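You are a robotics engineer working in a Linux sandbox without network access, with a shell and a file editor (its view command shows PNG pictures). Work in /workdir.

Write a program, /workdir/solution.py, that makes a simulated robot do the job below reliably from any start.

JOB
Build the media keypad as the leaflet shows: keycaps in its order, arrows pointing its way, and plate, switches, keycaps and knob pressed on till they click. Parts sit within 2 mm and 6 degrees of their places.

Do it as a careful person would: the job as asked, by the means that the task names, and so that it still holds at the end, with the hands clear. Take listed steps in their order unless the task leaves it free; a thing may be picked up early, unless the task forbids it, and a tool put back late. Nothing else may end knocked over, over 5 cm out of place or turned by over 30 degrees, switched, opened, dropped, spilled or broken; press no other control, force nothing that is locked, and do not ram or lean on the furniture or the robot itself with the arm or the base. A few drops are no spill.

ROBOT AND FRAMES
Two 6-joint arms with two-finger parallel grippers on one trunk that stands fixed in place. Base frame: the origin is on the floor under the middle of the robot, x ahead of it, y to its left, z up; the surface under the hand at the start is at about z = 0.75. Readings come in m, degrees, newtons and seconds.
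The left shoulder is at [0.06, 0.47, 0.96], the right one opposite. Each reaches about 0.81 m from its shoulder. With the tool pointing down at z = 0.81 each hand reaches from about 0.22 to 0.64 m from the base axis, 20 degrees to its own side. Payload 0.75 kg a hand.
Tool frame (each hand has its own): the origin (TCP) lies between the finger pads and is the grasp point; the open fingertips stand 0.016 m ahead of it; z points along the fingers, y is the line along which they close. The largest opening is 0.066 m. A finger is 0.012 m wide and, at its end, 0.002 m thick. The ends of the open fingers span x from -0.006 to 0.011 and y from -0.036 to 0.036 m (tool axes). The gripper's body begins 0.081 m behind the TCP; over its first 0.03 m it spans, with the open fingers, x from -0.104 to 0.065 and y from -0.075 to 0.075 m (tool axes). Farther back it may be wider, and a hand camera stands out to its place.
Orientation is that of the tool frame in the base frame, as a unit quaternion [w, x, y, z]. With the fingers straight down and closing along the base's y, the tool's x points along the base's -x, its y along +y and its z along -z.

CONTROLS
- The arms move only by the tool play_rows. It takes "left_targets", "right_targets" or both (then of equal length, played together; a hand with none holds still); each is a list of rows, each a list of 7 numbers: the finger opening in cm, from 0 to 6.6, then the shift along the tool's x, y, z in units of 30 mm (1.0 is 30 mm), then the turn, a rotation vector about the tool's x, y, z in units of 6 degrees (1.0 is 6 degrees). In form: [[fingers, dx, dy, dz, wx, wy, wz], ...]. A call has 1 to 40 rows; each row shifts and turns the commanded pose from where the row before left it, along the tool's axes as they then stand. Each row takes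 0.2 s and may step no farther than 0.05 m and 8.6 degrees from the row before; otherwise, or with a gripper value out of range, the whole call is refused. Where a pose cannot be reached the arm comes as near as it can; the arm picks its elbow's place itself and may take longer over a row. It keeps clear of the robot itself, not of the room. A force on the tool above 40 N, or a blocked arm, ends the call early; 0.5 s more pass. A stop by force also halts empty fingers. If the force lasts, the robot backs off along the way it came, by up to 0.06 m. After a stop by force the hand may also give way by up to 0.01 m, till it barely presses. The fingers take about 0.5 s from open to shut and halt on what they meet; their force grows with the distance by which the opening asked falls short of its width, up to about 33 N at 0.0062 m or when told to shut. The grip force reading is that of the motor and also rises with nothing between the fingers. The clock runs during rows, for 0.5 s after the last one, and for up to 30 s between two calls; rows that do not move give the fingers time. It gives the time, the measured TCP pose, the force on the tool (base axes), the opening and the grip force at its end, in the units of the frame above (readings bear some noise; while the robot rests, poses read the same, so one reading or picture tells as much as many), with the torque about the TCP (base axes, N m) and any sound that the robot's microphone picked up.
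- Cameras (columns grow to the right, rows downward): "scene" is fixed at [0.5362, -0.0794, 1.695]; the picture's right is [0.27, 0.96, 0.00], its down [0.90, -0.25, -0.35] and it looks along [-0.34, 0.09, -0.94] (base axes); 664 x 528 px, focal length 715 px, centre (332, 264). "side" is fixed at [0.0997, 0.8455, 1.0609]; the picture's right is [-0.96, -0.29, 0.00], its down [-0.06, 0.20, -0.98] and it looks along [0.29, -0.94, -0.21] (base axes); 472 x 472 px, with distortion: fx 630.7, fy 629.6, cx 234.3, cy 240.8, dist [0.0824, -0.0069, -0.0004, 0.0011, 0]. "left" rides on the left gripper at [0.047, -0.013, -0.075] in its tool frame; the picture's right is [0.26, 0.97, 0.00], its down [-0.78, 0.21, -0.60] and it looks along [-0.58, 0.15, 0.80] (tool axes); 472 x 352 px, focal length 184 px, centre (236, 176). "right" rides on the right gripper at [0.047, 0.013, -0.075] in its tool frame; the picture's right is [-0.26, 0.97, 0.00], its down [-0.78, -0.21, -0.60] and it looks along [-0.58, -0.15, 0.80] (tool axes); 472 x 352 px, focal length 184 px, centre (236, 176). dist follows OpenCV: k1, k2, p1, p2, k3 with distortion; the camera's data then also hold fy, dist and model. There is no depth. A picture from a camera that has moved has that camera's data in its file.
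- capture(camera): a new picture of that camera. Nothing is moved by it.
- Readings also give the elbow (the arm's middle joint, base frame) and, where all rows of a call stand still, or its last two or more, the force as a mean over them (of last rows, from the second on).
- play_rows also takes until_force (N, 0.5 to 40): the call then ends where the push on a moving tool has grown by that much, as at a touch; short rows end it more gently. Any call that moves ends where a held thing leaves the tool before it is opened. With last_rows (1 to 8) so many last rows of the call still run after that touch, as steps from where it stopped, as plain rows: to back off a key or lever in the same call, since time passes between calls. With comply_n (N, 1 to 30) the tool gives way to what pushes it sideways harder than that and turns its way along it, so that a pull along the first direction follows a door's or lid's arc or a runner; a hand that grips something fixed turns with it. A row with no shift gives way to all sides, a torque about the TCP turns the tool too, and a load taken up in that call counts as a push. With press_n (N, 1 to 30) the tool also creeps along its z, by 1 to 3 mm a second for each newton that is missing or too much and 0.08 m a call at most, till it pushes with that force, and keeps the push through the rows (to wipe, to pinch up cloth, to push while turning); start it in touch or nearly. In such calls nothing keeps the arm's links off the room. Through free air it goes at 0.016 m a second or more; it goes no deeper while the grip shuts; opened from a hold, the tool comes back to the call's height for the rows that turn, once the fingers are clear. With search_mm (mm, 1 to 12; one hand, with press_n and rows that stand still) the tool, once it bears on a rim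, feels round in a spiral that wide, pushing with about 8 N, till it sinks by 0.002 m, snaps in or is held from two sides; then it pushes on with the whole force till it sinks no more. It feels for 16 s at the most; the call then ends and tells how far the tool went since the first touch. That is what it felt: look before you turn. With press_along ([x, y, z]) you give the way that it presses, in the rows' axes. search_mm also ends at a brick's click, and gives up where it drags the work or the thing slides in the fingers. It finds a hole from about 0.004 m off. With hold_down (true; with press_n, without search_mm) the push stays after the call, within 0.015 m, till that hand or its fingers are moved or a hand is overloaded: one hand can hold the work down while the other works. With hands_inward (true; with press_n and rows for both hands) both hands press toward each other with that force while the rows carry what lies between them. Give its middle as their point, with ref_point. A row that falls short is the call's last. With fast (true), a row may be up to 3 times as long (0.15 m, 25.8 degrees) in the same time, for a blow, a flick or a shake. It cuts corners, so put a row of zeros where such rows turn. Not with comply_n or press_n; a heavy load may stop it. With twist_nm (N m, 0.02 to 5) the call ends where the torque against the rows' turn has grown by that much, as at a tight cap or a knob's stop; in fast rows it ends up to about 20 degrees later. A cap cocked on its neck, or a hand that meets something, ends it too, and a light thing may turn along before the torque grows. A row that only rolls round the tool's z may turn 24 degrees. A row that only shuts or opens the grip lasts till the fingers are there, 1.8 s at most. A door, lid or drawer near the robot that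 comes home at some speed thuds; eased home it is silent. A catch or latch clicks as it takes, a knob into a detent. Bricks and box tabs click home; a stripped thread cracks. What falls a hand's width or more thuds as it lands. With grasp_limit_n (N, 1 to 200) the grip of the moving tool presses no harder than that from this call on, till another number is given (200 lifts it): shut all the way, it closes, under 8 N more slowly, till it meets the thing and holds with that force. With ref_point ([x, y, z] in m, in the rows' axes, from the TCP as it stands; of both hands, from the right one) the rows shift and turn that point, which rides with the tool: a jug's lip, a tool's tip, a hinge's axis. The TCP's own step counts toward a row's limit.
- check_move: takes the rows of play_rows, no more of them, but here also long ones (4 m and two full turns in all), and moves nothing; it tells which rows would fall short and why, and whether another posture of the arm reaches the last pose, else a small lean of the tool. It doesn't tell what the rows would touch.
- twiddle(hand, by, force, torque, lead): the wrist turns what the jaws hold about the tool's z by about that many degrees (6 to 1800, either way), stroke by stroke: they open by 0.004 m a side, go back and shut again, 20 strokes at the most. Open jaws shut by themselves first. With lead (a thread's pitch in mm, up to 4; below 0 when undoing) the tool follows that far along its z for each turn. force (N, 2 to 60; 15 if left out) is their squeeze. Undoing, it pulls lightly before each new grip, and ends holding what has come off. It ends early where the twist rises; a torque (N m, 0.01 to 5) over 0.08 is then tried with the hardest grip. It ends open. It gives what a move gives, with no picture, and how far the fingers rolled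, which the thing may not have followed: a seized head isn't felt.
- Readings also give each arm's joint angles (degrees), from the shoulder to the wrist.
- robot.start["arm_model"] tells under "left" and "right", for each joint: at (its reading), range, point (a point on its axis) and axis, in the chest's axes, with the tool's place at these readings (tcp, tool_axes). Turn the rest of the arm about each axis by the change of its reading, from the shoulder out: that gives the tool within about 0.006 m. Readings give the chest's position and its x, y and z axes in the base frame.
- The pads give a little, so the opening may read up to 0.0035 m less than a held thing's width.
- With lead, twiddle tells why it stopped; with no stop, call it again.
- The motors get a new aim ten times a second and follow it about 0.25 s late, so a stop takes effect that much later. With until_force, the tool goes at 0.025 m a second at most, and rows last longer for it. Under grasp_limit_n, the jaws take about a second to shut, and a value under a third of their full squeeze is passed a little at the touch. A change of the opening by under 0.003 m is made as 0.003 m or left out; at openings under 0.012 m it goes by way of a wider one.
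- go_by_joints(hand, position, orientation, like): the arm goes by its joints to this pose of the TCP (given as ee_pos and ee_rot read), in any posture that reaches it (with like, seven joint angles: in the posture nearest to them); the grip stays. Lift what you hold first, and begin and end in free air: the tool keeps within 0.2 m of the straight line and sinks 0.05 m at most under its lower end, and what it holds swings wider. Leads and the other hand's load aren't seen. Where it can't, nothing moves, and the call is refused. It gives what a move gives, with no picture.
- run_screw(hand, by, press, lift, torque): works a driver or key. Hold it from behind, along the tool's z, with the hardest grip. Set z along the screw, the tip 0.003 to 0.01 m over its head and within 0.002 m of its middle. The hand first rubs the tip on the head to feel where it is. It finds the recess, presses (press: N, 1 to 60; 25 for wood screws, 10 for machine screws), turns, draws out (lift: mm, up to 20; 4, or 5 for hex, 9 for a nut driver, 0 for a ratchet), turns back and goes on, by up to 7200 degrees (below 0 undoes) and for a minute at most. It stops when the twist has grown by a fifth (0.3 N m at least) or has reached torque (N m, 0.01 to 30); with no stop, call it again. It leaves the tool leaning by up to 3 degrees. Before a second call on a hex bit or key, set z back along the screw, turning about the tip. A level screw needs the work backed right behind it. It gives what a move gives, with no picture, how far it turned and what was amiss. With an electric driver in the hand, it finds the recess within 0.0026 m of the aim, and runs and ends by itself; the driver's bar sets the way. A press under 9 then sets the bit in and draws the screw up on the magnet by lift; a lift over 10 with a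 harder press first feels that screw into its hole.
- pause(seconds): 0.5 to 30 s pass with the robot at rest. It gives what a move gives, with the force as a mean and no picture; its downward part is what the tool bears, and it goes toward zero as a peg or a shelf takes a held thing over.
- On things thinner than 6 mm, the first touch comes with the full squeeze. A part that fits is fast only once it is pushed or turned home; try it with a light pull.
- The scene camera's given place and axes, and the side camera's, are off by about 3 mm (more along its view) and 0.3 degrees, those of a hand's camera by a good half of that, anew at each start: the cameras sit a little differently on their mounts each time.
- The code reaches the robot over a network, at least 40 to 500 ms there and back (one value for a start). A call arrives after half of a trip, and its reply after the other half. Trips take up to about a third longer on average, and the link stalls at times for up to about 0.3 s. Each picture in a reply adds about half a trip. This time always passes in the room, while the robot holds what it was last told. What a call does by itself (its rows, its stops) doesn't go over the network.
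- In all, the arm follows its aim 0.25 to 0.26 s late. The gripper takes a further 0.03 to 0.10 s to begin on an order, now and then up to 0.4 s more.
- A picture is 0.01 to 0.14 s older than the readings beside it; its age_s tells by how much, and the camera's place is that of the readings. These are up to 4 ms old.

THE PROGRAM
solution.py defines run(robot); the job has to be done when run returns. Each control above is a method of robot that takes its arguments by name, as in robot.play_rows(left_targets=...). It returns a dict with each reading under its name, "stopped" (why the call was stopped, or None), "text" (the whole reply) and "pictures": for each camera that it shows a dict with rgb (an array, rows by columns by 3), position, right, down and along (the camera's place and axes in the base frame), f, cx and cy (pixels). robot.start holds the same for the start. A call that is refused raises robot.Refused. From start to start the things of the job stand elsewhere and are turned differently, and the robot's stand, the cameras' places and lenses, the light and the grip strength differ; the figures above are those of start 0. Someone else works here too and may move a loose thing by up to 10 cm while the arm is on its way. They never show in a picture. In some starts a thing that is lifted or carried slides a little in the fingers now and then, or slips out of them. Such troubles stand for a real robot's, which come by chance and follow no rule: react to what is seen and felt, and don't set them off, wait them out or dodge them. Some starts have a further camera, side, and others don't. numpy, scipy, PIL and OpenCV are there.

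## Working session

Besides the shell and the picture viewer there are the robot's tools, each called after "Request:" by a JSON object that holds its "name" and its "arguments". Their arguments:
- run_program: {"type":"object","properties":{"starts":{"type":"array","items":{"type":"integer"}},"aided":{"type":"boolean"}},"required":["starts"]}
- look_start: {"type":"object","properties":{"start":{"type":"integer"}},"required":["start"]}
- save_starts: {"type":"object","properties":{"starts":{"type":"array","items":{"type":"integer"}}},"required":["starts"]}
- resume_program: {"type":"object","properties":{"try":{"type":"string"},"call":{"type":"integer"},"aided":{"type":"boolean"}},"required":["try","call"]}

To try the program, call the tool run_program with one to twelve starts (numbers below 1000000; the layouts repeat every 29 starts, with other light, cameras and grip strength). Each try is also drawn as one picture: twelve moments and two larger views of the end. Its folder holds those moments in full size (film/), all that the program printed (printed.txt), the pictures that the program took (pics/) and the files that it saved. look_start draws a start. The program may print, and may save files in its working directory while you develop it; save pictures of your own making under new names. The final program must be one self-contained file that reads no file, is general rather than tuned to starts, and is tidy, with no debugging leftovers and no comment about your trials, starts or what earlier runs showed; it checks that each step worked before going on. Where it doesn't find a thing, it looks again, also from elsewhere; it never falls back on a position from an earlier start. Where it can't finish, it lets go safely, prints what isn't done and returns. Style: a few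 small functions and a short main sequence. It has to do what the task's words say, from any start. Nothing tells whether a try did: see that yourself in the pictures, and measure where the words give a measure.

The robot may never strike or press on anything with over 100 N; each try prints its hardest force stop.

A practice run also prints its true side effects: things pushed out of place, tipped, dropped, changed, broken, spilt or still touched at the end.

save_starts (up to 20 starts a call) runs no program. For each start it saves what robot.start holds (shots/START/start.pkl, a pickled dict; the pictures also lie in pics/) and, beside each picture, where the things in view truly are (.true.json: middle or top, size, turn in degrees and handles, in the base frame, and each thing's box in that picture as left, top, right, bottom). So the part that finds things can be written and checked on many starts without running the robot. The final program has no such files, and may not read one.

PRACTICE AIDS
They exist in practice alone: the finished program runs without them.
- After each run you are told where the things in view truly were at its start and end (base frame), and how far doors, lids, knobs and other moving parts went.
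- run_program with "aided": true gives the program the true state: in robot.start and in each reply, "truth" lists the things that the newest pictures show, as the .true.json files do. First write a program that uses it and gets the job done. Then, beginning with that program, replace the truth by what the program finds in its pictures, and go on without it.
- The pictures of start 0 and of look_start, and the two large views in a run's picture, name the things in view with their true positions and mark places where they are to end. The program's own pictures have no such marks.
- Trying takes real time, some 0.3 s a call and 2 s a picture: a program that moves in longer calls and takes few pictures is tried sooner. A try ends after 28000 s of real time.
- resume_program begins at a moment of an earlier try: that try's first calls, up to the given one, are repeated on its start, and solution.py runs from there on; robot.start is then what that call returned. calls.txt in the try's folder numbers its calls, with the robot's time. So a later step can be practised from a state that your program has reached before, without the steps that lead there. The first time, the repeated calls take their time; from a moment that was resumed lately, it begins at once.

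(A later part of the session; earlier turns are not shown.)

```bash
cd /workdir && mkdir -p bak && cp -r src bak/src_1230 && wc -l src/*.py && cat src/a_base.py src/b_shapes.py src/c_view.py
```

```text
  122 src/a_base.py
  166 src/b_shapes.py
  135 src/c_view.py
  185 src/d_arm.py
   70 src/e_room.py
   81 src/f_bench.py
   32 src/g_cal.py
  152 src/h_parts.py
  152 src/i_bench.py
  130 src/j_plan.py
  168 src/k_handle.py
  317 src/l_build.py
 1710 total
import itertools
from contextlib import suppress
from dataclasses import dataclass, replace

import cv2
import numpy as np
from scipy.spatial.transform import Rotation

cv2.setNumThreads(1)

MM = 0.001
DEG = np.pi / 180
X, Y, Z = np.eye(3)
MAT_Z = 0.761
TABLE_Z = 0.750


class Trouble(Exception):
    """A step did not work."""


class Stopped(Trouble):
    """The robot ended a move early."""


class Declined(Trouble):
    """The robot did not begin a move."""


class Missing(Trouble):
    """A part is nowhere on the table."""


# ---------------------------------------------------------------- geometry

def unit(v):
    return v / (np.linalg.norm(v, axis=-1, keepdims=True) + 1e-12)


def turn(vector):
    """The 4x4 rotation (or a stack of them) for a rotation vector."""
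    vector = np.asarray(vector, float)
    pose = np.tile(np.eye(4), vector.shape[:-1] + (1, 1))
    pose[..., :3, :3] = Rotation.from_rotvec(vector.reshape(-1, 3)).as_matrix().reshape(vector.shape + (3,))
    return pose


def shift(vector):
    vector = np.asarray(vector, float)
    pose = np.tile(np.eye(4), vector.shape[:-1] + (1, 1))
    pose[..., :3, 3] = vector
    return pose


def about(axis, angle):
    return turn(np.multiply.outer(angle, axis))


QUARTER_TURNS = about(Z, np.arange(4) * np.pi / 2)
HALF_TURNS = QUARTER_TURNS[::2]


def flat(x, y, z, yaw):
    return shift([x, y, z]) @ about(Z, yaw)


def nudge(six):
    return shift(six[:3]) @ turn(six[3:])


def moved_to(pose, point):
    pose = np.array(pose)
    pose[..., :3, 3] = point
    return pose


def raised(pose, height):
    return shift(height * MM * Z) @ pose


def backed(pose, distance):
    return pose @ shift(-distance * MM * Z)


inv = np.linalg.inv


def rotate(pose, vectors):
    return vectors @ np.swapaxes(pose[..., :3, :3], -1, -2)


def carry(pose, points):
    points = np.asarray(points, float)
    return rotate(pose, points) + (pose[..., None, :3, 3] if points.ndim > 1 else pose[..., :3, 3])


def rotation_vector(pose):
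    return Rotation.from_matrix(pose[..., :3, :3]).as_rotvec()


def yaw_of(pose):
    return np.arctan2(pose[1, 0], pose[0, 0])


def tilt_of(pose):
    return np.arccos(np.clip(pose[..., 2, 2], -1, 1))


def wrap(angle, period=2 * np.pi):
    return (angle + period / 2) % period - period / 2


def gap(a, b):
    """Distance in the plane of the table."""
    return np.linalg.norm(np.asarray(a)[..., :2] - np.asarray(b)[..., :2], axis=-1)


def pointing_down(point, yaw, lean=0.0):
    """A tool pose; it leans about the line along which the fingers close."""
    return shift(point) @ about(Z, yaw) @ about(Y, np.pi + np.asarray(lean))


# ---------------------------------------------------------------- shapes (sizes in mm)

def oblong(length, width=None, x=0.0, y=0.0):
    return np.array([[-1, -1], [1, -1], [1, 1], [-1, 1]]) * [length / 2, (width or length) / 2] + [x, y]


def disc(diameter, x=0.0, y=0.0, corners=20):
    angles = np.arange(corners) * 2 * np.pi / corners
    return diameter / 2 * np.c_[np.cos(angles), np.sin(angles)] + [x, y]


def at_height(outline, z):
    return np.c_[outline, np.full(len(outline), z)] * MM


def edge(a, b, spacing, normal=Z, other=None, smooth=False):
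    """Rows of point, direction, the normals of both faces, and whether it shows only as a contour."""
    count = max(1, round(np.linalg.norm(b - a) / (spacing * MM)))
    points = a + np.outer((np.arange(count) + 1) / (count + 1), b - a)
    rest = np.r_[unit(b - a), normal, normal if other is None else other, smooth]
    return np.c_[points, np.tile(rest, (count, 1))]


def rim(outline, z, spacing=3, normal=Z):
    corners = at_height(outline, z)
    return np.vstack([edge(a, b, spacing, normal) for a, b in zip(corners, np.roll(corners, -1, 0))])


def solid(lower, z0, upper, z1, spacing=3, smooth=False):
    """The edges of a convex body between two outlines."""
    low, high = at_height(lower, z0), at_height(upper, z1)
    faces = unit(np.cross(np.roll(low, -1, 0) - low, high - low))
    return np.vstack([rows for i in range(len(low)) for rows in (
        edge(low[i - 1], low[i], spacing, faces[i - 1], -Z), edge(high[i - 1], high[i], spacing, faces[i - 1], Z),
        edge(low[i], high[i], spacing, faces[i - 1], faces[i], smooth))])


def finger_edges(side):
    """The outline of one open fingertip, as the hand camera sees it."""
    ends = np.array([(15.5, 50.4, -20), (8.3, 34.8, 15.7), (8.3, 33, 15.7), (-1.5, 33, 15.7), (-14.1, 36.4, -20)])
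    ends = ends * [1, side, 1] * MM
    return np.vstack([edge(ends[i], ends[i + 1], spacing, -Z) for i, spacing in ((0, 3), (2, 1.5), (3, 3))])


def spots_along(outline):
    """Places for a keycap that stands on its side against this outline, with x toward it."""
    for a, b in zip(outline, np.roll(outline, -1, 0)):
        count, inward = int(np.linalg.norm(b - a) / 26), np.arctan2(*(b - a)[::-1]) + np.pi / 2
        for i in range(count):
            yield flat(*(a + (b - a) * (i + 0.5) / count) * MM, 8.5 * MM, inward) @ shift(-4.5 * MM * X)


FINGER_EDGES = np.vstack([finger_edges(-1), finger_edges(1)])
MAT_EDGES = rim(oblong(582, 202), 0, 6)
RACK = oblong(190, 28, 165, -55)
STANDS = [oblong(5.4, 34, x, y) for x, y in ((-257, -45), (-133, -45), (-245, 45), (-145, 45))]
WALL_SPOTS = np.array([spot for outline in [RACK] + STANDS for spot in spots_along(outline)])
RACK_EDGES = np.vstack([rim(RACK, 6.2, 5)] + [rim(oblong(14.6, x=165 + 36 * i, y=-55), 6.2, 4) for i in range(-2, 3)])
KEY_X, KNOB_X = -16 + 19.05 * np.arange(-2, 3), 52
PIN_HOLES = [disc(4.3, x, corners=8) for x in (-73, 73)]
CASE_RIM = rim(oblong(159.5, 45.5), 13.4)
CASE_EDGES = np.vstack([CASE_RIM] + [rim(disc(5.3, x, y, 10), 19.2) for x in (-30, 30) for y in (-14, 14)])
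CIRCUIT_EDGES = np.vstack([rim(outline, 1.6) for outline in [oblong(154.3, 40.2)] + PIN_HOLES]
                          + [rim(oblong(*size, x), 1.6, 2) for x in KEY_X for size in ((3.2, 2.6), (12.7, 12.7), (15.3, 15.3))]
                          + [solid(oblong(12, x=KNOB_X), 1.6, oblong(12, x=KNOB_X), 8, 2)])
PLATE_EDGES = np.vstack([rim(outline, 5, 2.5) for outline in [oblong(160.3, 46.3), disc(17.8, KNOB_X)] + PIN_HOLES
                         + [oblong(14.05, x=x) for x in KEY_X]])

# Colours as (log red/green, log blue/green), measured from neutral grey.
MINT, WOOD, PLYWOOD = np.array([[-0.2, -0.06], [0.09, -0.24], [0.26, -0.42]])
HUES = dict(blue=(-0.45, 0.5), green=(-0.62, -0.5), yellow=(0.2, -0.95), red=(0.9, -0.05), orange=(0.68, -0.34))
PAINTS = list(HUES) + ["white", "black", "ground"]


def within(outline, points):
    sides, offsets = np.roll(outline, -1, 0) - outline, points[:, None, :2] - outline
    return (sides[:, 0] * offsets[..., 1] >= sides[:, 1] * offsets[..., 0]).all(1)


def face(outline, z, up, paint, marks=(), spacing=1.0):
    """Rows of point, normal times area and paint for a level face that bears marks (outline, paint)."""
    grid = np.stack(np.meshgrid(*[np.arange(-11.5, 12) * spacing] * 2), -1).reshape(-1, 2)
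    grid = grid[within(outline, grid)]
    paints = np.full(len(grid), PAINTS.index(paint))
    for shape, ink in marks:
        paints[within(shape, grid)] = PAINTS.index(ink)
    return np.c_[at_height(grid, z), np.tile(up * Z * spacing ** 2, (len(grid), 1)), paints]


def walls(lower, z0, upper, z1, paint):
    """Rows like those of `face`, for the walls between two outlines."""
    low, high, rows = at_height(lower, z0), at_height(upper, z1), []
    for i in range(len(low)):
        along, up = (low[i] - low[i - 1] + high[i] - high[i - 1]) / 2 / MM, (high[i] - low[i]) / MM
        counts = [int(np.linalg.norm(side) / 1.3) + 1 for side in (along, up)]
        for u, v in itertools.product(*[(np.arange(count) + 0.5) / count for count in counts]):
            point = (1 - v) * (u * low[i] + (1 - u) * low[i - 1]) + v * (u * high[i] + (1 - u) * high[i - 1])
            rows.append([*point, *np.cross(along, up) / np.prod(counts), PAINTS.index(paint)])
    return np.array(rows)


def arrow(back, tip, half):
    return np.array([[back, -half], [tip, 0], [back, half]])[::1 if tip > back else -1]


@dataclass(eq=False)
class Kind:
    """A kind of small part. Its frame lies in the middle of its underside, with x toward the knob's end."""
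    name: str
    edges: np.ndarray
    skin: np.ndarray
    marked: np.ndarray      # the face that bears its mark
    aliases: np.ndarray     # the turns of it that only the mark tells apart
    corners: np.ndarray
    width: float
    middle: float           # the height of its middle
    rests: tuple            # the tilts at which it lies still
    turns: int              # in how many ways it fits its place
    hold: float             # the height of the fingertips on it when it is fitted
    entry: float            # how far above its seat it meets the keypad
    seat: float             # the height of its seat over the underside of the case
    top: float              # the height of the face on which it may be pressed


PROPPED = 100               # the tilt of a keycap that stands on its side, which it does only against a wall


def keycap(colour, ink, symbol, turns):
    body = oblong(18.1), 0, oblong(15.6), 9
    top = face(body[2], 9, 1, colour, [(mark, ink) for mark in symbol])
    edges = [solid(*body, 1.5), rim(oblong(16), 0, 2.5, -Z), rim(disc(5.5, corners=8), 1, 1, -Z)]
    return Kind(colour + " keycap", np.vstack(edges + [rim(mark, 9, 1.5) for mark in symbol]),
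                np.vstack([walls(*body, colour), face(body[0], 0, -1, colour), top]), top, QUARTER_TURNS[:4 // turns],
                np.vstack([at_height(*body[:2]), at_height(*body[2:])]), width=18, middle=4.5, rests=(0, PROPPED, 180),
                turns=turns, hold=2, entry=4.5, seat=31.1, top=9)


def key_switch():
    base, lid, stem = (oblong(12.6), 0, oblong(14.6), 5), (oblong(15.6), 5.2, oblong(13.2), 11.7), (oblong(4), 11.7, oblong(4), 15)
    top = face(lid[2], 11.7, 1, "white", [(oblong(6.2), "orange")])
    edges = [solid(*lid, 1.5), rim(oblong(6.2), 11.8, 1.5), rim(base[0], 0, 1.5, -Z)]
    skin = [walls(*base, "black"), face(base[0], 0, -1, "black"), walls(*lid, "white"), walls(*stem, "orange"), top]
    corners = [at_height(*level) for level in (base[:2], lid[:2], lid[2:], (disc(4.2, corners=4), 15))]
    return Kind("switch", np.vstack(edges), np.vstack(skin), top, QUARTER_TURNS[:1], np.vstack(corners), width=15.6, middle=7,
                rests=(0, 73, 104, 146), turns=4, hold=7.8, entry=5, seat=20.6, top=12)


def knob():
    body = disc(22), 0, disc(22.1), 15.7
    underside = face(body[0], 0, -1, "yellow", [(disc(6.5), "black")], 1.5)
    skin = [walls(*body, "yellow"), face(body[2], 15.7, 1, "yellow", spacing=1.5), underside]
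    return Kind("knob", np.vstack([solid(*body, 1.8, True), rim(disc(6.5, corners=10), 0, 1, -Z)]), np.vstack(skin), underside,
                np.array([np.eye(4), shift(15.7 * MM * Z) @ about(Y, np.pi)]),
                np.vstack([at_height(*body[:2]), at_height(*body[2:])]), width=22, middle=8, rests=(0, 90, 180),
                turns=24, hold=4, entry=12, seat=26.6, top=15.7)


SWITCH, KNOB = key_switch(), knob()
KEYCAPS = [keycap("blue", "white", [arrow(5.2, 0, 4.3), arrow(0, -5.2, 4.3)], 1),
           keycap("green", "white", [arrow(-3.5, 4.7, 4.6)], 1),
           keycap("yellow", "black", [arrow(-5.2, 0, 4.3), arrow(0, 5.2, 4.3)], 1),
           keycap("white", "black", [oblong(7.2)], 4),
           keycap("red", "white", [disc(8)], 4)]
KINDS = [SWITCH, *KEYCAPS, KNOB]


# ---------------------------------------------------------------- pictures

def camera_pose(picture):
    axes = np.array([picture["right"], picture["down"], picture["along"]]).T
    return shift(picture["position"]) @ turn(Rotation.from_matrix(axes).as_rotvec())


class View:
    """A picture with its camera's pose; convex bodies in `blockers` (camera frame) hide parts of it."""

    def __init__(self, picture, pose=None, blockers=()):
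        self.pose = camera_pose(picture) if pose is None else pose
        self.focal, self.centre = picture["f"], np.array([picture["cx"], picture["cy"]])
        self.image = cv2.GaussianBlur(picture["rgb"].astype(np.float32), (0, 0), 0.6)
        self.open = np.zeros(self.image.shape[:2], np.float32)
        self.open[3:-3, 3:-3] = 1
        for corners in blockers:
            self.hide(corners)

    def hide(self, corners):
        hull = cv2.convexHull(self.pixels(corners).clip(-9000, 9000).astype(np.int32))
        cv2.fillConvexPoly(self.open, hull, 0)
        cv2.polylines(self.open, [hull], True, 0, 3)

    def pixels(self, points):
        return self.centre + self.focal * points[..., :2] / np.maximum(points[..., 2:], 4 * MM)

    def project(self, points):
        return self.pixels(carry(inv(self.pose), points))

    def hits(self, pixels, z):
        """Where the rays through these pixels meet the level z."""
        rays = rotate(self.pose, np.insert((pixels - self.centre) / self.focal, 2, 1, axis=-1))
        return self.pose[:3, 3] + rays * (z - self.pose[2, 3]) / np.minimum(rays[..., 2:], -0.01)


def sample(image, pixels):
    grid = pixels.reshape(-1, pixels.shape[-2], 2).astype(np.float32) - 0.5
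    parts = [cv2.remap(image, grid[i:i + 30000], None, cv2.INTER_LINEAR) for i in range(0, len(grid), 30000)]
    return np.concatenate(parts).reshape(pixels.shape[:-1] + image.shape[2:])


def any_contrast(change):
    return np.linalg.norm(change, axis=-1)


def onto_mat(change):
    return 3 * np.maximum(change @ [1, -1, 0], 0)


def seen_edges(view, edges, placed):
    """The edge points that face the camera and are not hidden, with their pixels and normals."""
    points = carry(placed, edges[:, :3])
    one, other = [(rotate(placed, edges[:, i:i + 3]) * unit(points)).sum(1) < -0.02 for i in (6, 9)]
    pixels = view.pixels(points)
    along = unit(view.pixels(points + 0.1 * MM * rotate(placed, edges[:, 3:6])) - pixels)
    keep = np.where(edges[:, 12] > 0, one ^ other, one | other) & (sample(view.open, pixels) > 0.99)
    keep = np.flatnonzero(keep)[np.unique(pixels[keep] // 2.5 @ [1, 1000], return_index=True)[1]]
    return edges[keep, :3], pixels[keep], along[keep] @ [[0, 1], [-1, 0]]


def clearness(change, level):
    return np.tanh(5 * change / (level.mean(-1) + 20))


def nearest_edges(view, pixels, normals, reach, contrast):
    """How far along each normal the picture has an edge, and how clear (0 to 1) that edge is."""
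    steps = np.arange(-reach - 1, reach + 1.01, 0.5)
    line = pixels[:, None] + steps[:, None] * normals[:, None]
    side = 0.7 * (normals @ [[0, 1], [-1, 0]])[:, None]
    profile = (sample(view.image, line + side) + sample(view.image, line - side)) / 2
    slope = contrast(profile[:, 2:] - profile[:, :-2])
    steps = steps[2:-2]
    before, here, after = slope[:, :-2], slope[:, 1:-1], slope[:, 2:]
    clear = clearness(here, profile[:, 2:-2]) * (here >= np.maximum(before, after))
    clear *= sample(view.open, line[:, 2:-2]) > 0.5
    best = np.arange(len(pixels)), np.argmax(clear * np.exp(-1.2 * (steps / reach) ** 2), 1)
    bend = np.minimum(before[best] - 2 * here[best] + after[best], -1e-6)
    return steps[best[1]] + np.clip((before[best] - after[best]) / bend, -1, 1) / 4, clear[best] ** 2


def align(sights, place, spread, reaches, start=None):
    """Finds the numbers x (near zero, within about `spread`) that lay model edges on picture edges.

    `sights` lists (view, edges); place(x) gives each one's model-to-camera transform.
    Returns x and the share of the visible edge points that found their edge.
    """
    spread = np.asarray(spread, float)
    x = np.zeros(len(spread)) if start is None else np.array(start)
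    for reach in reaches:
        placed = np.array([place(x + step) for step in np.vstack([0 * x, np.diag(spread) * 1e-4])])
        rows = [np.zeros((0, len(x) + 2))]
        for i, (view, edges) in enumerate(sights):
            points, pixels, normals = seen_edges(view, edges, placed[0, i])
            if len(points):
                contrast = onto_mat if edges is MAT_EDGES else any_contrast
                slopes = ((view.pixels(carry(placed[1:, i], points)) - pixels) * normals).sum(2).T / 1e-4
                rows.append(np.column_stack([slopes, *nearest_edges(view, pixels, normals, reach, contrast)]))
        rows = np.vstack(rows)
        slopes, offsets, clear, change = rows[:, :-2], rows[:, -2], rows[:, -1], 0 * x
        for _ in range(5):
            miss = offsets - slopes @ change
            weighted = slopes.T * clear / (1 + (miss / (0.25 * reach + 0.2)) ** 2) ** 2 / (0.25 * reach + 0.2) ** 2
            change = np.linalg.solve(weighted @ slopes + np.eye(len(x)), weighted @ offsets - x / spread)
        x = x + change * spread
    return x, (clear * np.exp(-(miss / 0.8) ** 2)).sum() / (len(miss) + 10)


def refine(views, edges, guess, spread, reaches=(8, 6, 4, 3, 2, 1.5), frame=None):
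    """The pose near `guess` at which the edges fit the pictures; `spread` is in mm and degrees along `frame`."""
    frame = guess if frame is None else frame
    nudged = lambda x: frame @ nudge(x) @ inv(frame) @ guess
    x, quality = align([(view, edges) for view in views], lambda x: [inv(view.pose) @ nudged(x) for view in views],
                       np.multiply(spread, [MM, MM, MM, DEG, DEG, DEG]), reaches)
    return nudged(x), quality


def locate(view, edges, guess, spread, frame=None):
    """Like `refine`, but from several starts along the frame's x and y, so that no edge is taken for its neighbour."""
    frame = guess if frame is None else frame
    steps = np.stack(np.meshgrid(*[np.arange(-2.5, 2.51, 0.5 / size) * size for size in spread[:2]], [0]), -1)[:, :, 0]
    poses = frame @ shift(steps * MM) @ inv(frame) @ guess
    points, _, normals = seen_edges(view, edges, inv(view.pose) @ guess)
    if len(points) < 10:
        return guess, 0
    pixels = view.project(carry(poses, points))
    one, other = sample(view.image, pixels + 0.8 * normals), sample(view.image, pixels - 0.8 * normals)
    scores = (clearness(any_contrast(one - other), (one + other) / 2) ** 2).mean(-1).astype(np.float32)
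    starts = [poses[peak] for peak in sorted(peaks(scores, 2, 0), key=lambda peak: -scores[peak])[:4]]
    fits = [refine([view], edges, start, spread, (3, 2, 1.5), frame) for start in starts]
    fits.append(refine([view], edges, guess, spread, (6, 4, 3, 2, 1.5), frame))
    way = lambda pose: (inv(frame) @ pose @ inv(guess) @ frame)[:2, 3] / MM / spread[:2]
    return max(fits, key=lambda fit: fit[1] - 0.01 * (way(fit[0]) ** 2).sum())
```

```bash
cd /workdir && cat src/d_arm.py src/e_room.py src/f_bench.py src/g_cal.py
```

```text
# ---------------------------------------------------------------- the arms

UPPER_ARM, FOREARM, HAND = np.array([0.0595, 0, 0.3]), 0.3, 0.1997
LOWEST = np.array([-170, -100, 28, -120, 14, -170]) * DEG
HIGHEST = np.array([170, 66, 170, 120, 122, 170]) * DEG
SAG = np.array([0, -0.95, -0.55, 0, 0, 0]) * DEG
FRICTION = np.array([0.28, 0.62, 0.36, 0.13, 0.1, 0.28]) * DEG
USUAL_LEAD = np.array([SAG - FRICTION, SAG + FRICTION])     # of the aim, for joints that turn down and up
STIFFNESS = np.array([43, 265, 227, 10.4, 37.1, 10.4])
FINGERTIP = np.array([3.5, 0, 16]) * MM
ERROR_SPREAD = np.r_[np.array([1, 1, 1, 2.5, 2.5, 3]) * DEG, [2 * MM] * 3, [0.15 * DEG] * 3, 6 * MM, 6 * MM, 2 * MM]


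def finger_corners(side, width):
    """The corners of one finger in the tool frame."""
    profile = [(-1.5, 0, 16), (8.5, 0, 16), (-1.5, 2.5, 16), (8.5, 2.5, 16), (-22, 5, -40), (31, 5, -36),
               (-20, 31, -42), (21, 28, -38), (-22, 5, -80), (24, 5, -80), (-22, 33, -80), (33, 33, -55)]
    return (np.array(profile) * MM + [0, width / 2, 0]) * [1, side, 1]


def rows_needed(poses):
    """Into how many rows the way through these evenly spaced poses has to be split."""
    steps = inv(poses[:-1]) @ poses[1:]
    sizes = np.linalg.norm(steps[:, :3, 3], axis=1) / (45 * MM), np.linalg.norm(rotation_vector(steps), axis=1) / (8 * DEG)
    return int(np.max(sizes) * len(steps)) + 1


class Arm:
    """One arm. Its poses are true ones: the readings corrected by the errors that `calibrate` finds."""

    def __init__(self, robot, side):
        self.robot, self.side = robot, side
        model = robot.start["arm_model"][side]
        self.shoulder = np.add(model["point"][1], robot.start["chest position"])
        self.handed = np.sign(model["axis"][0][2])
        self.error = np.zeros(15)           # joint offsets, camera mount, shift against the board
        self.lead = USUAL_LEAD
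        self.read(robot.start)
        self.aim, self.grip, self.clicks = self.joints.copy(), self.width, 0
        self.part, self.held = None, None   # what is in the hand, and its pose in the tool frame
        self.mount = inv(self.forward(self.joints)) @ camera_pose(robot.start["pictures"][side])

    def forward(self, q):
        a = np.moveaxis(q, -1, 0)
        return (shift(self.shoulder) @ about(Z, a[0]) @ about(Y, a[1]) @ shift(UPPER_ARM) @ about(Y, a[2])
                @ shift(FOREARM * Z) @ about(Z, a[3]) @ about(Y, a[4]) @ shift(HAND * Z) @ about(Z, a[5]))

    def inverse(self, pose):
        x, y, z = np.moveaxis(pose[..., :3, 3] - HAND * pose[..., :3, 2] - self.shoulder, -1, 0)
        upper, crank = np.linalg.norm(UPPER_ARM), np.arctan2(UPPER_ARM[0], UPPER_ARM[2])
        bend = np.arccos(np.clip((x * x + y * y + z * z - upper ** 2 - FOREARM ** 2) / (2 * upper * FOREARM), -1, 1))
        swing = np.arctan2(y, x)
        pitch = np.arctan2(np.hypot(x, y), z) - np.arctan2(FOREARM * np.sin(bend), upper + FOREARM * np.cos(bend))
        wrist = about(Y, -pitch - bend) @ about(Z, -swing) @ pose
        return np.stack([swing, pitch - crank, bend + crank, np.arctan2(wrist[..., 1, 2], wrist[..., 0, 2]),
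                         tilt_of(wrist), np.arctan2(wrist[..., 2, 1], -wrist[..., 2, 0])], -1)

    def true_pose(self, q, error=None):
        error = self.error if error is None else error
        return shift(error[12:]) @ self.forward(q + error[:6])

    def true_mount(self, error=None):
        error = self.error if error is None else error
        return shift(error[6:9]) @ self.mount @ turn(error[9:12])

    def joints_for(self, pose):
        return self.inverse(shift(-self.error[12:]) @ pose) - self.error[:6]

    def reaches(self, pose):
        q = self.joints_for(pose)
        return ((q > LOWEST) & (q < HIGHEST)).all(-1)

    @property
    def pose(self):
        return self.true_pose(self.joints)

    def read(self, reply):
        w, *xyz = reply[self.side + "_ee_rot"]
        self.joints = self.inverse(shift(reply[self.side + "_ee_pos"]) @ turn(Rotation.from_quat([*xyz, w]).as_rotvec()))
        self.width, self.force = reply[self.side + "_width"], np.array(reply[self.side + "_wrist_force"])
        self.reply = reply

    def snap(self):
        """A picture of the hand camera, and the joints at which it was taken."""
        picture = self.robot.capture(camera=self.side)["pictures"][self.side]
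        return picture, self.joints

    def view(self, picture, q):
        fingers = [carry(inv(self.true_mount()), finger_corners(side, self.width)) for side in (-1, 1)]
        return View(picture, self.true_pose(q) @ self.true_mount(), fingers)

    def look(self):
        return self.view(*self.snap())

    def aim_for(self, q, sense=0):
        """The aim that brings the joints to q against weight and friction, when they turn in this sense (-1 to 1)."""
        reach = gap(backed(self.forward(q), HAND / MM)[..., :3, 3], self.shoulder)
        load = 1 + np.multiply.outer((reach - 0.4) / 0.55, [0, 1, 1, 0, 0, 0])
        return q + load * (self.lead.mean(0) + sense * (self.lead[1] - self.lead[0]) / 2)

    def order(self, control, aim, **arguments):
        """Calls one of the robot's controls that leaves the joints with this aim."""
        try:
            reply = control(**arguments)
        except self.robot.Refused as refusal:
            raise Declined(f"the {self.side} arm refused a move: {refusal}")
        self.read(reply)
        self.clicks += any(sound in reply["text"] for sound in ("snap", "click"))
        self.aim = self.joints if reply["stopped"] else aim
        if reply["stopped"]:
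            raise Stopped(f"the {self.side} arm was stopped: {reply['stopped']}")

    def swing(self, q):
        """Goes to these joint angles, all joints together."""
        aim = self.aim_for(q)
        pose, d = self.forward(aim), aim / DEG * [self.handed, 1, 1, self.handed, 1, self.handed]
        *xyz, w = Rotation.from_matrix(pose[:3, :3]).as_quat()
        try:
            self.order(self.robot.go_by_joints, aim, hand=self.side, position=pose[:3, 3].tolist(), orientation=[w, *xyz],
                       like=[*d[:2], 0, *d[2:]])
        except Declined:
            self.play([aim])

    def play(self, aims):
        """Plays rows through these joint aims, with more rows between those that lie far apart."""
        path = [self.aim]
        for aim in aims:
            path += list(np.linspace(path[-1], aim, rows_needed(self.forward(np.linspace(path[-1], aim, 9))) + 1)[1:])
        for first in range(0, len(path) - 1, 40):
            poses = self.forward(np.array(path[first:first + 41]))
            steps = inv(poses[:-1]) @ poses[1:]
            rows = np.c_[np.full(len(steps), self.grip * 100), steps[:, :3, 3] / 0.03, rotation_vector(steps) / (6 * DEG)]
            self.order(self.robot.play_rows, path[first + len(steps)], **{self.side + "_targets": rows.tolist()})

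    def slide(self, goal, step=15 * MM):
        """Goes straight to the goal."""
        start = self.pose
        swivel, way = rotation_vector(goal @ inv(start)), goal[:3, 3] - start[:3, 3]
        count = int(np.clip(np.ceil(max(np.linalg.norm(way) / step, np.linalg.norm(swivel) / (6 * DEG))), 1, 39))
        share = np.linspace(0, 1, count + 1)[:, None]
        path = self.joints_for(moved_to(turn(share * swivel) @ start, start[:3, 3] + share * way))
        self.play(self.aim_for(path[1:], np.clip(np.diff(path, axis=0) * count / (0.1 * DEG), -1, 1)))

    def settle(self, goal, onward, within=0.7 * MM):
        """Comes to rest at the goal with each joint turning as it will on its way onward, and learns from each miss."""
        q = self.joints_for(goal)
        way = self.joints_for(moved_to(goal, goal[:3, 3] + 4.5 * MM * onward)) - q
        sense = np.sign(way + np.array([1, 0, 0, 1, 0, 1]) * 0.1 * DEG)
        back = q - 0.7 * way - sense * 0.25 * DEG
        for gain in (0.8, 0.6, 0.6, 0.6, 0.6):
            self.play([self.aim_for(back, -1.3 * sense)] * 2 + list(self.aim_for(np.linspace(back, q, 4)[1:], sense)))
            lead = self.lead + gain * np.clip(q - self.joints, -DEG, DEG) * np.where([sense < 0, sense > 0], 1, 0.3)
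            self.lead = np.clip(lead, USUAL_LEAD - 1.5 * DEG, USUAL_LEAD + 1.5 * DEG)
            if np.linalg.norm((goal - self.pose)[:3, 3] * [1, 1, 0.6]) < within:
                break

    def push(self, rest, force, rows=4):
        """Aims the soft joints past `rest` so that the fingertips press straight down with this force."""
        tips = carry(self.true_pose(rest + np.vstack([np.zeros(6), np.eye(6) * 1e-4])), FINGERTIP)
        aim = self.aim_for(rest) - force * (tips[1:, 2] - tips[0, 2]) / 1e-4 / STIFFNESS
        self.play(np.linspace(self.aim, aim, rows + 1)[1:])

    def set_grip(self, width):
        self.grip = width
        self.play([self.aim])

    def holds(self):
        return self.part is not None and self.part.width - 3.6 < self.width / MM < self.part.width + 1.5

    def check_hold(self):
        if not self.holds():
            raise Trouble(f"the {self.part.name} is not in the {self.side} hand as it should be")

    def take(self, part, pose):
        """Shuts the fingers on the part that lies at this pose; they centre it between them."""
        self.set_grip(0)
        held = inv(self.pose) @ pose
        self.part, self.held = part, shift(-carry(held, part.corners.mean(0)) * Y) @ held
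        self.check_hold()

    def release(self):
        part, self.part = self.part, None
        self.set_grip((part.width + 11) * MM)


# ---------------------------------------------------------------- keeping clear of things

MARGINS = np.array([-2, 0, 1, 2, 3, 5, 8, 12])
LEAFLET_LEAN = 27 * DEG


def along_outline(outline, spacing):
    return np.vstack([np.linspace(a, b, int(np.linalg.norm(b - a) / spacing) + 1, endpoint=False)
                      for a, b in zip(outline, np.roll(outline, -1, 0))])


def hand_points(width):
    """Points all over a hand whose fingers stand `width` apart; those of its body lie a little outside it."""
    layers = []
    for z in (16, 12, 8, 4, 0, -7, -14, -22, -31, -40, -60):
        back, front, thick = [np.interp(z, (-40, -20, 16), sizes) for sizes in ((-22, -14, -1.5), (31, 16, 8.5), (31, 18, 2))]
        layers += [(oblong(front - back, thick, (front + back) / 2, side * (width / MM + thick) / 2), z, 9 - z / 2)
                   for side in (-1, 1)]
    for outline, levels in ((oblong(58, 158), (-77, -102)), (oblong(28, 56, 55), (-66, -92)),
                            (oblong(60, 70, -78), (-91, -138)), (disc(100, corners=12), (-130, -170, -220))):
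        layers += [(outline, z, 16) for z in levels]
    return np.vstack([at_height(along_outline(outline, max(spacing, 5)), z) for outline, z, spacing in layers])


class Relief:
    """How high things stand around the board, with their outlines widened by each of MARGINS (mm)."""

    ORIGIN = np.array([450, 600])

    def __init__(self, board, leaflet, blocks):
        self.to_board = inv(board)
        x, y = np.meshgrid(np.arange(-450, 600) * MM, np.arange(-600, 400) * MM)
        (ax, ay, _, a), (bx, by, _, b) = (inv(leaflet) @ board)[:2]
        behind, beside = bx * x + by * y + b, abs(ax * x + ay * y + a)
        height = (TABLE_Z + (beside < 0.215) * np.clip(behind / np.tan(LEAFLET_LEAN), 0, 0.27)).astype(np.float32)
        for pose, outline, top in blocks:
            cover = np.zeros(height.shape, np.uint8)
            cv2.fillConvexPoly(cover, self.cells(carry(pose, at_height(outline, 0))), 1)
            np.maximum(height, pose[2, 3] + top * MM, out=height, where=cover > 0)
        self.heights = {margin: (cv2.dilate if margin > 0 else cv2.erode)(height, cv2.getStructuringElement(
            cv2.MORPH_ELLIPSE if margin < 5 else cv2.MORPH_RECT, (2 * abs(margin) + 1,) * 2)) for margin in MARGINS}

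    def cells(self, points):
        return (carry(self.to_board, points)[..., :2] / MM + self.ORIGIN + 0.5).astype(np.int32)

    def tops(self, points, margins):
        column, row = np.moveaxis(self.cells(points).clip(0, [1049, 999]), -1, 0)
        return [self.heights[margin].take(row * 1050 + column) for margin in margins]

    def room(self, points):
        """The widest margin that each set of points keeps, or -9 where it runs into something."""
        return np.r_[-9, MARGINS][sum((points[..., 2] > top).all(-1) for top in self.tops(points, MARGINS))]


def travel(arm, goal, relief):
    """Takes the hand and what it holds to the goal, as low as is safe."""
    points, routes = hand_points(arm.grip), []
    if arm.part:
        points = np.vstack([hand_points(arm.width), carry(arm.held, arm.part.corners)])
    for rise, pull in ((0, 0), (15, 0), (35, 0), (35, 40), (70, 20), (70, 90), (120, 60), (120, 150)):
        lifted = [shift(rise * MM * Z + pull * MM * unit(arm.shoulder - pose[:3, 3])) @ pose for pose in (arm.pose, goal)]
        stops = np.clip([arm.joints, *arm.joints_for(np.array(lifted + [goal]))], LOWEST, HIGHEST)
        path = np.vstack([np.linspace(a, b, count) for a, b, count in zip(stops, stops[1:], (5, 30, 5))])
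        rooms = [relief.room(carry(arm.true_pose(path), points) - sag * MM * Z) for sag in (2, 12)]
        routes.append((np.sum((12 - np.array(rooms)) ** 2 * [[4], [1]]) + rise + pull, rise, stops))
    _, rise, stops = min(routes, key=lambda route: route[0])
    arm.play(arm.aim_for(stops[1 if rise else 3:]))
    arm.swing(stops[-1])                # rows add up small errors, and this clears them


# ---------------------------------------------------------------- finding the board and calibrating

def top_view(view, image, frame, half, pixel):
    """The plane z = 0 of `frame` as seen from above, and the frame's x, y of each of its pixels."""
    grid = np.stack(np.meshgrid(*[np.arange(-h, h, pixel) for h in half]), -1)
    pixels = view.project(carry(frame, np.insert(grid, 2, 0, axis=-1).reshape(-1, 3))).reshape(grid.shape)
    return sample(image * view.open, pixels), grid


def find_board(view):
    """The pose of the project board: its x runs to the robot's right, its y away from the robot."""
    found, (red, green, _) = [], np.moveaxis(view.image, -1, 0)
    for yaw in np.arange(-110, -69, 2) * DEG:
        frame = flat(0.4, 0.1, MAT_Z, yaw)
        mint, grid = top_view(view, np.clip((green - red) / (green + 40), -0.2, 0.2), frame, (0.65, 0.4), 3 * MM)
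        pattern = np.pad(np.pad(np.zeros((55, 182), np.float32), 6, constant_values=1), 6, constant_values=-0.9)
        _, best, _, (column, row) = cv2.minMaxLoc(cv2.filter2D(mint, -1, pattern, borderType=cv2.BORDER_CONSTANT))
        found.append((best, frame @ shift([*grid[row, column], 0])))
    guess = max(found, key=lambda item: item[0])[1]
    place = lambda x: [inv(view.pose) @ guess @ flat(x[0], x[1], 0, x[2])]
    x, _ = align([(view, MAT_EDGES)], place, [0.01, 0.01, 2 * DEG], (6, 4, 2))
    x, quality = align([(view, MAT_EDGES), (view, RACK_EDGES)], lambda x: place(x) * 2, [0.01, 0.01, 2 * DEG], (2, 1.5), x)
    return guess @ flat(x[0], x[1], 0, x[2]), quality


def find_leaflet(view, board):
    """The pose of the middle of the leaflet's foot, at the height of the mat."""
    x, y = np.array([(x, 0) for x in range(-200, 201, 5)] + [(x, y) for x in (-210, 210) for y in range(5, 60, 3)]).T
    border = np.c_[x, y * np.sin(LEAFLET_LEAN), y * np.cos(LEAFLET_LEAN) - 11] * MM
    inward = np.where((y > 0)[:, None], -np.sign(x)[:, None] * X, Y) * 2 * MM
    dx, dy, yaw = np.mgrid[-24:25:3, -12:13, -4:4.1:0.5].reshape(3, -1)
    poses = board @ shift(np.c_[dx, dy + 132, 0 * dx] * MM) @ about(Z, yaw * DEG)
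    bluish = np.log((view.image[..., 2] + 5) / (view.image[..., 0] + 5))
    step = sample(bluish, view.project(carry(poses, border + inward))) - sample(bluish, view.project(carry(poses, border - inward)))
    return poses[np.argmax(step.clip(-0.3, 0.3).sum(1) - np.hypot(dx, 3 * dy) / 30)]


def spot_long_part(view, board, edges, height):
    """Where the picture shows something like these edges, with their frame this high over the mat: pairs of pose and quality."""
    level = np.median(edges[:, 2])
    frame, pixel, flat_edges = raised(board, height) @ shift(level * Z), 1.5 * MM, edges[abs(edges[:, 2] - level) < 6 * MM]
    tops = [top_view(view, view.image[..., colour], frame, (0.39, 0.17), pixel) for colour in range(3)]
    slopes = np.array([np.gradient(np.log(top + 20)) for top, _ in tops])
    lines = ((slopes[:, 1] + 1j * slopes[:, 0]) ** 2).sum(0)
    lines = [cv2.GaussianBlur(half / (abs(lines) + 0.03), (0, 0), 0.7) for half in (lines.real, lines.imag)]
    yaws, scores = np.arange(0, 360, 2) * DEG, []
    for spin in about(Z, yaws):
        column, row = np.round(rotate(spin, flat_edges[:, :3])[:, :2] / pixel).astype(int).T + 58
        pattern = np.zeros((117, 117), complex)
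        np.add.at(pattern, (row, column), -(rotate(spin, flat_edges[:, 3:6]) @ [1, 1j, 0]) ** 2)
        scores.append(sum(cv2.filter2D(image, -1, half, borderType=cv2.BORDER_CONSTANT)
                          for image, half in zip(lines, (pattern.real, pattern.imag))))
    best, yaws = np.max(scores, 0), yaws[np.argmax(scores, 0)]
    guesses = [frame @ flat(*tops[0][1][peak], -level, yaws[peak]) for peak in sorted(peaks(best, 2, 0), key=lambda peak: -best[peak])[:30]]
    return [refine([view], edges, guess @ half_turn, (2, 2, 0.1, 0.1, 0.1, 1.5), (3, 2, 1.5)) for guess in guesses for half_turn in HALF_TURNS]


def peaks(image, radius, least):
    return list(zip(*np.nonzero((image >= cv2.dilate(image, np.ones((2 * radius + 1,) * 2))) & (image > least))))


def fit_errors(arm, shots, board, marks):
    """Finds the arm's errors from hand-camera pictures of its fingertips, the board and `marks` (edges, rough pose)."""
    views, joints = [arm.view(*shot) for shot in shots], np.array([q for _, q in shots])
    fingers = View(dict(shots[0][0], rgb=np.percentile([picture["rgb"] for picture, _ in shots], 80, axis=0)))
    marks = [(MAT_EDGES, board), (RACK_EDGES, board)] + marks
    spread = np.r_[ERROR_SPREAD, [0] * 6, [3 * MM, 3 * MM, DEG] * (len(marks) - 2)]
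    sights = [(fingers, FINGER_EDGES)] + [(view, edges) for edges, _ in marks for view in views]

    def place(x):
        cameras = inv(arm.true_pose(joints, x[:15]) @ arm.true_mount(x[:15]))
        poses = [pose @ flat(dx, dy, 0, yaw) for (_, pose), (dx, dy, yaw) in zip(marks, x[15:].reshape(-1, 3))]
        return np.concatenate([[inv(arm.true_mount(x[:15]))]] + [cameras @ pose for pose in poses])

    x = np.zeros(len(spread))
    for count, reaches in ((1, (12, 9, 6, 4, 2)), (1 + len(views), (35, 30, 25, 18, 12, 8, 5)),
                           (len(sights), (10, 7, 5, 4, 3, 2, 2, 1.5))):
        x, quality = align(sights[:count], place, spread + 1e-9, reaches, x)
    return x[:15], quality


def parking(arm):
    """The joints with the arm drawn in, and then swung outward as far as it takes to clear the scene camera's sight."""
    eye = np.array(arm.robot.start["pictures"]["scene"]["position"])
    swings, reaches = np.sign(arm.shoulder[1]) * np.r_[0:91:15, 90] * DEG, np.array([0.18] * 7 + [0.4])
    poses = shift(arm.shoulder) @ about(Z, swings) @ pointing_down(np.outer(reaches, X) + 0.04 * Z, 0)
    elbows = carry(shift(arm.shoulder) @ about(Z, swings) @ about(Y, arm.inverse(poses)[:, 1]), UPPER_ARM)
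    limbs = np.linspace(carry(poses, -HAND * Z)[None], [elbows, poses[:, :3, 3]], 8).reshape(16, -1, 1, 3)
    sights = unit(at_height(np.mgrid[200:651:30, -280:521:30].reshape(2, -1).T, MAT_Z / MM) - eye)
    hidden = (np.linalg.norm(np.cross(limbs - eye, sights), axis=-1) < 0.07).any(0).mean(-1)
    return arm.inverse(poses[[0, np.argmin(hidden + 0.01 * abs(swings) + 0.3 * reaches)]])


def calibrate(arm, board, marks):
    """Looks at the board from several sides and learns how the arm's readings are off."""
    side, shots, arm.error = np.sign(arm.shoulder[1]), [], 0 * arm.error
    stops = [(200, -70, 150, 0, 0), (180, -30, 110, -60, 20), (180, -30, 100, 60, -10), (70, -60, 120, 50, 15),
             (70, -40, 100, -50, -10), (0, -70, 150, 0, 25), (0, -20, 100, 70, 0), (-80, -50, 110, -30, 10),
             (130, -50, 90, -85, 0), (130, -40, 130, 20, -15)]
    for along, across, height, yaw, lean in stops:
        point = carry(board, np.array([-side * (along + 40 * (side < 0)), across, height]) * MM)
        out = (point - arm.shoulder) * [1, 1, 0]
        point -= unit(out) * max(0, np.linalg.norm(out) - 0.53)
        point[0] = np.clip(point[0], 0.26, 1)
        goal = pointing_down(point, np.arctan2(out[1], out[0]) + yaw * DEG, -lean * DEG)
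        if arm.reaches(goal):
            arm.swing(arm.joints_for(goal))
            shots.append(arm.snap())
    arm.error, quality = fit_errors(arm, shots, board, marks)
    if quality < 0.3:
        raise Trouble(f"the {arm.side} hand's camera does not show the board as expected")
```

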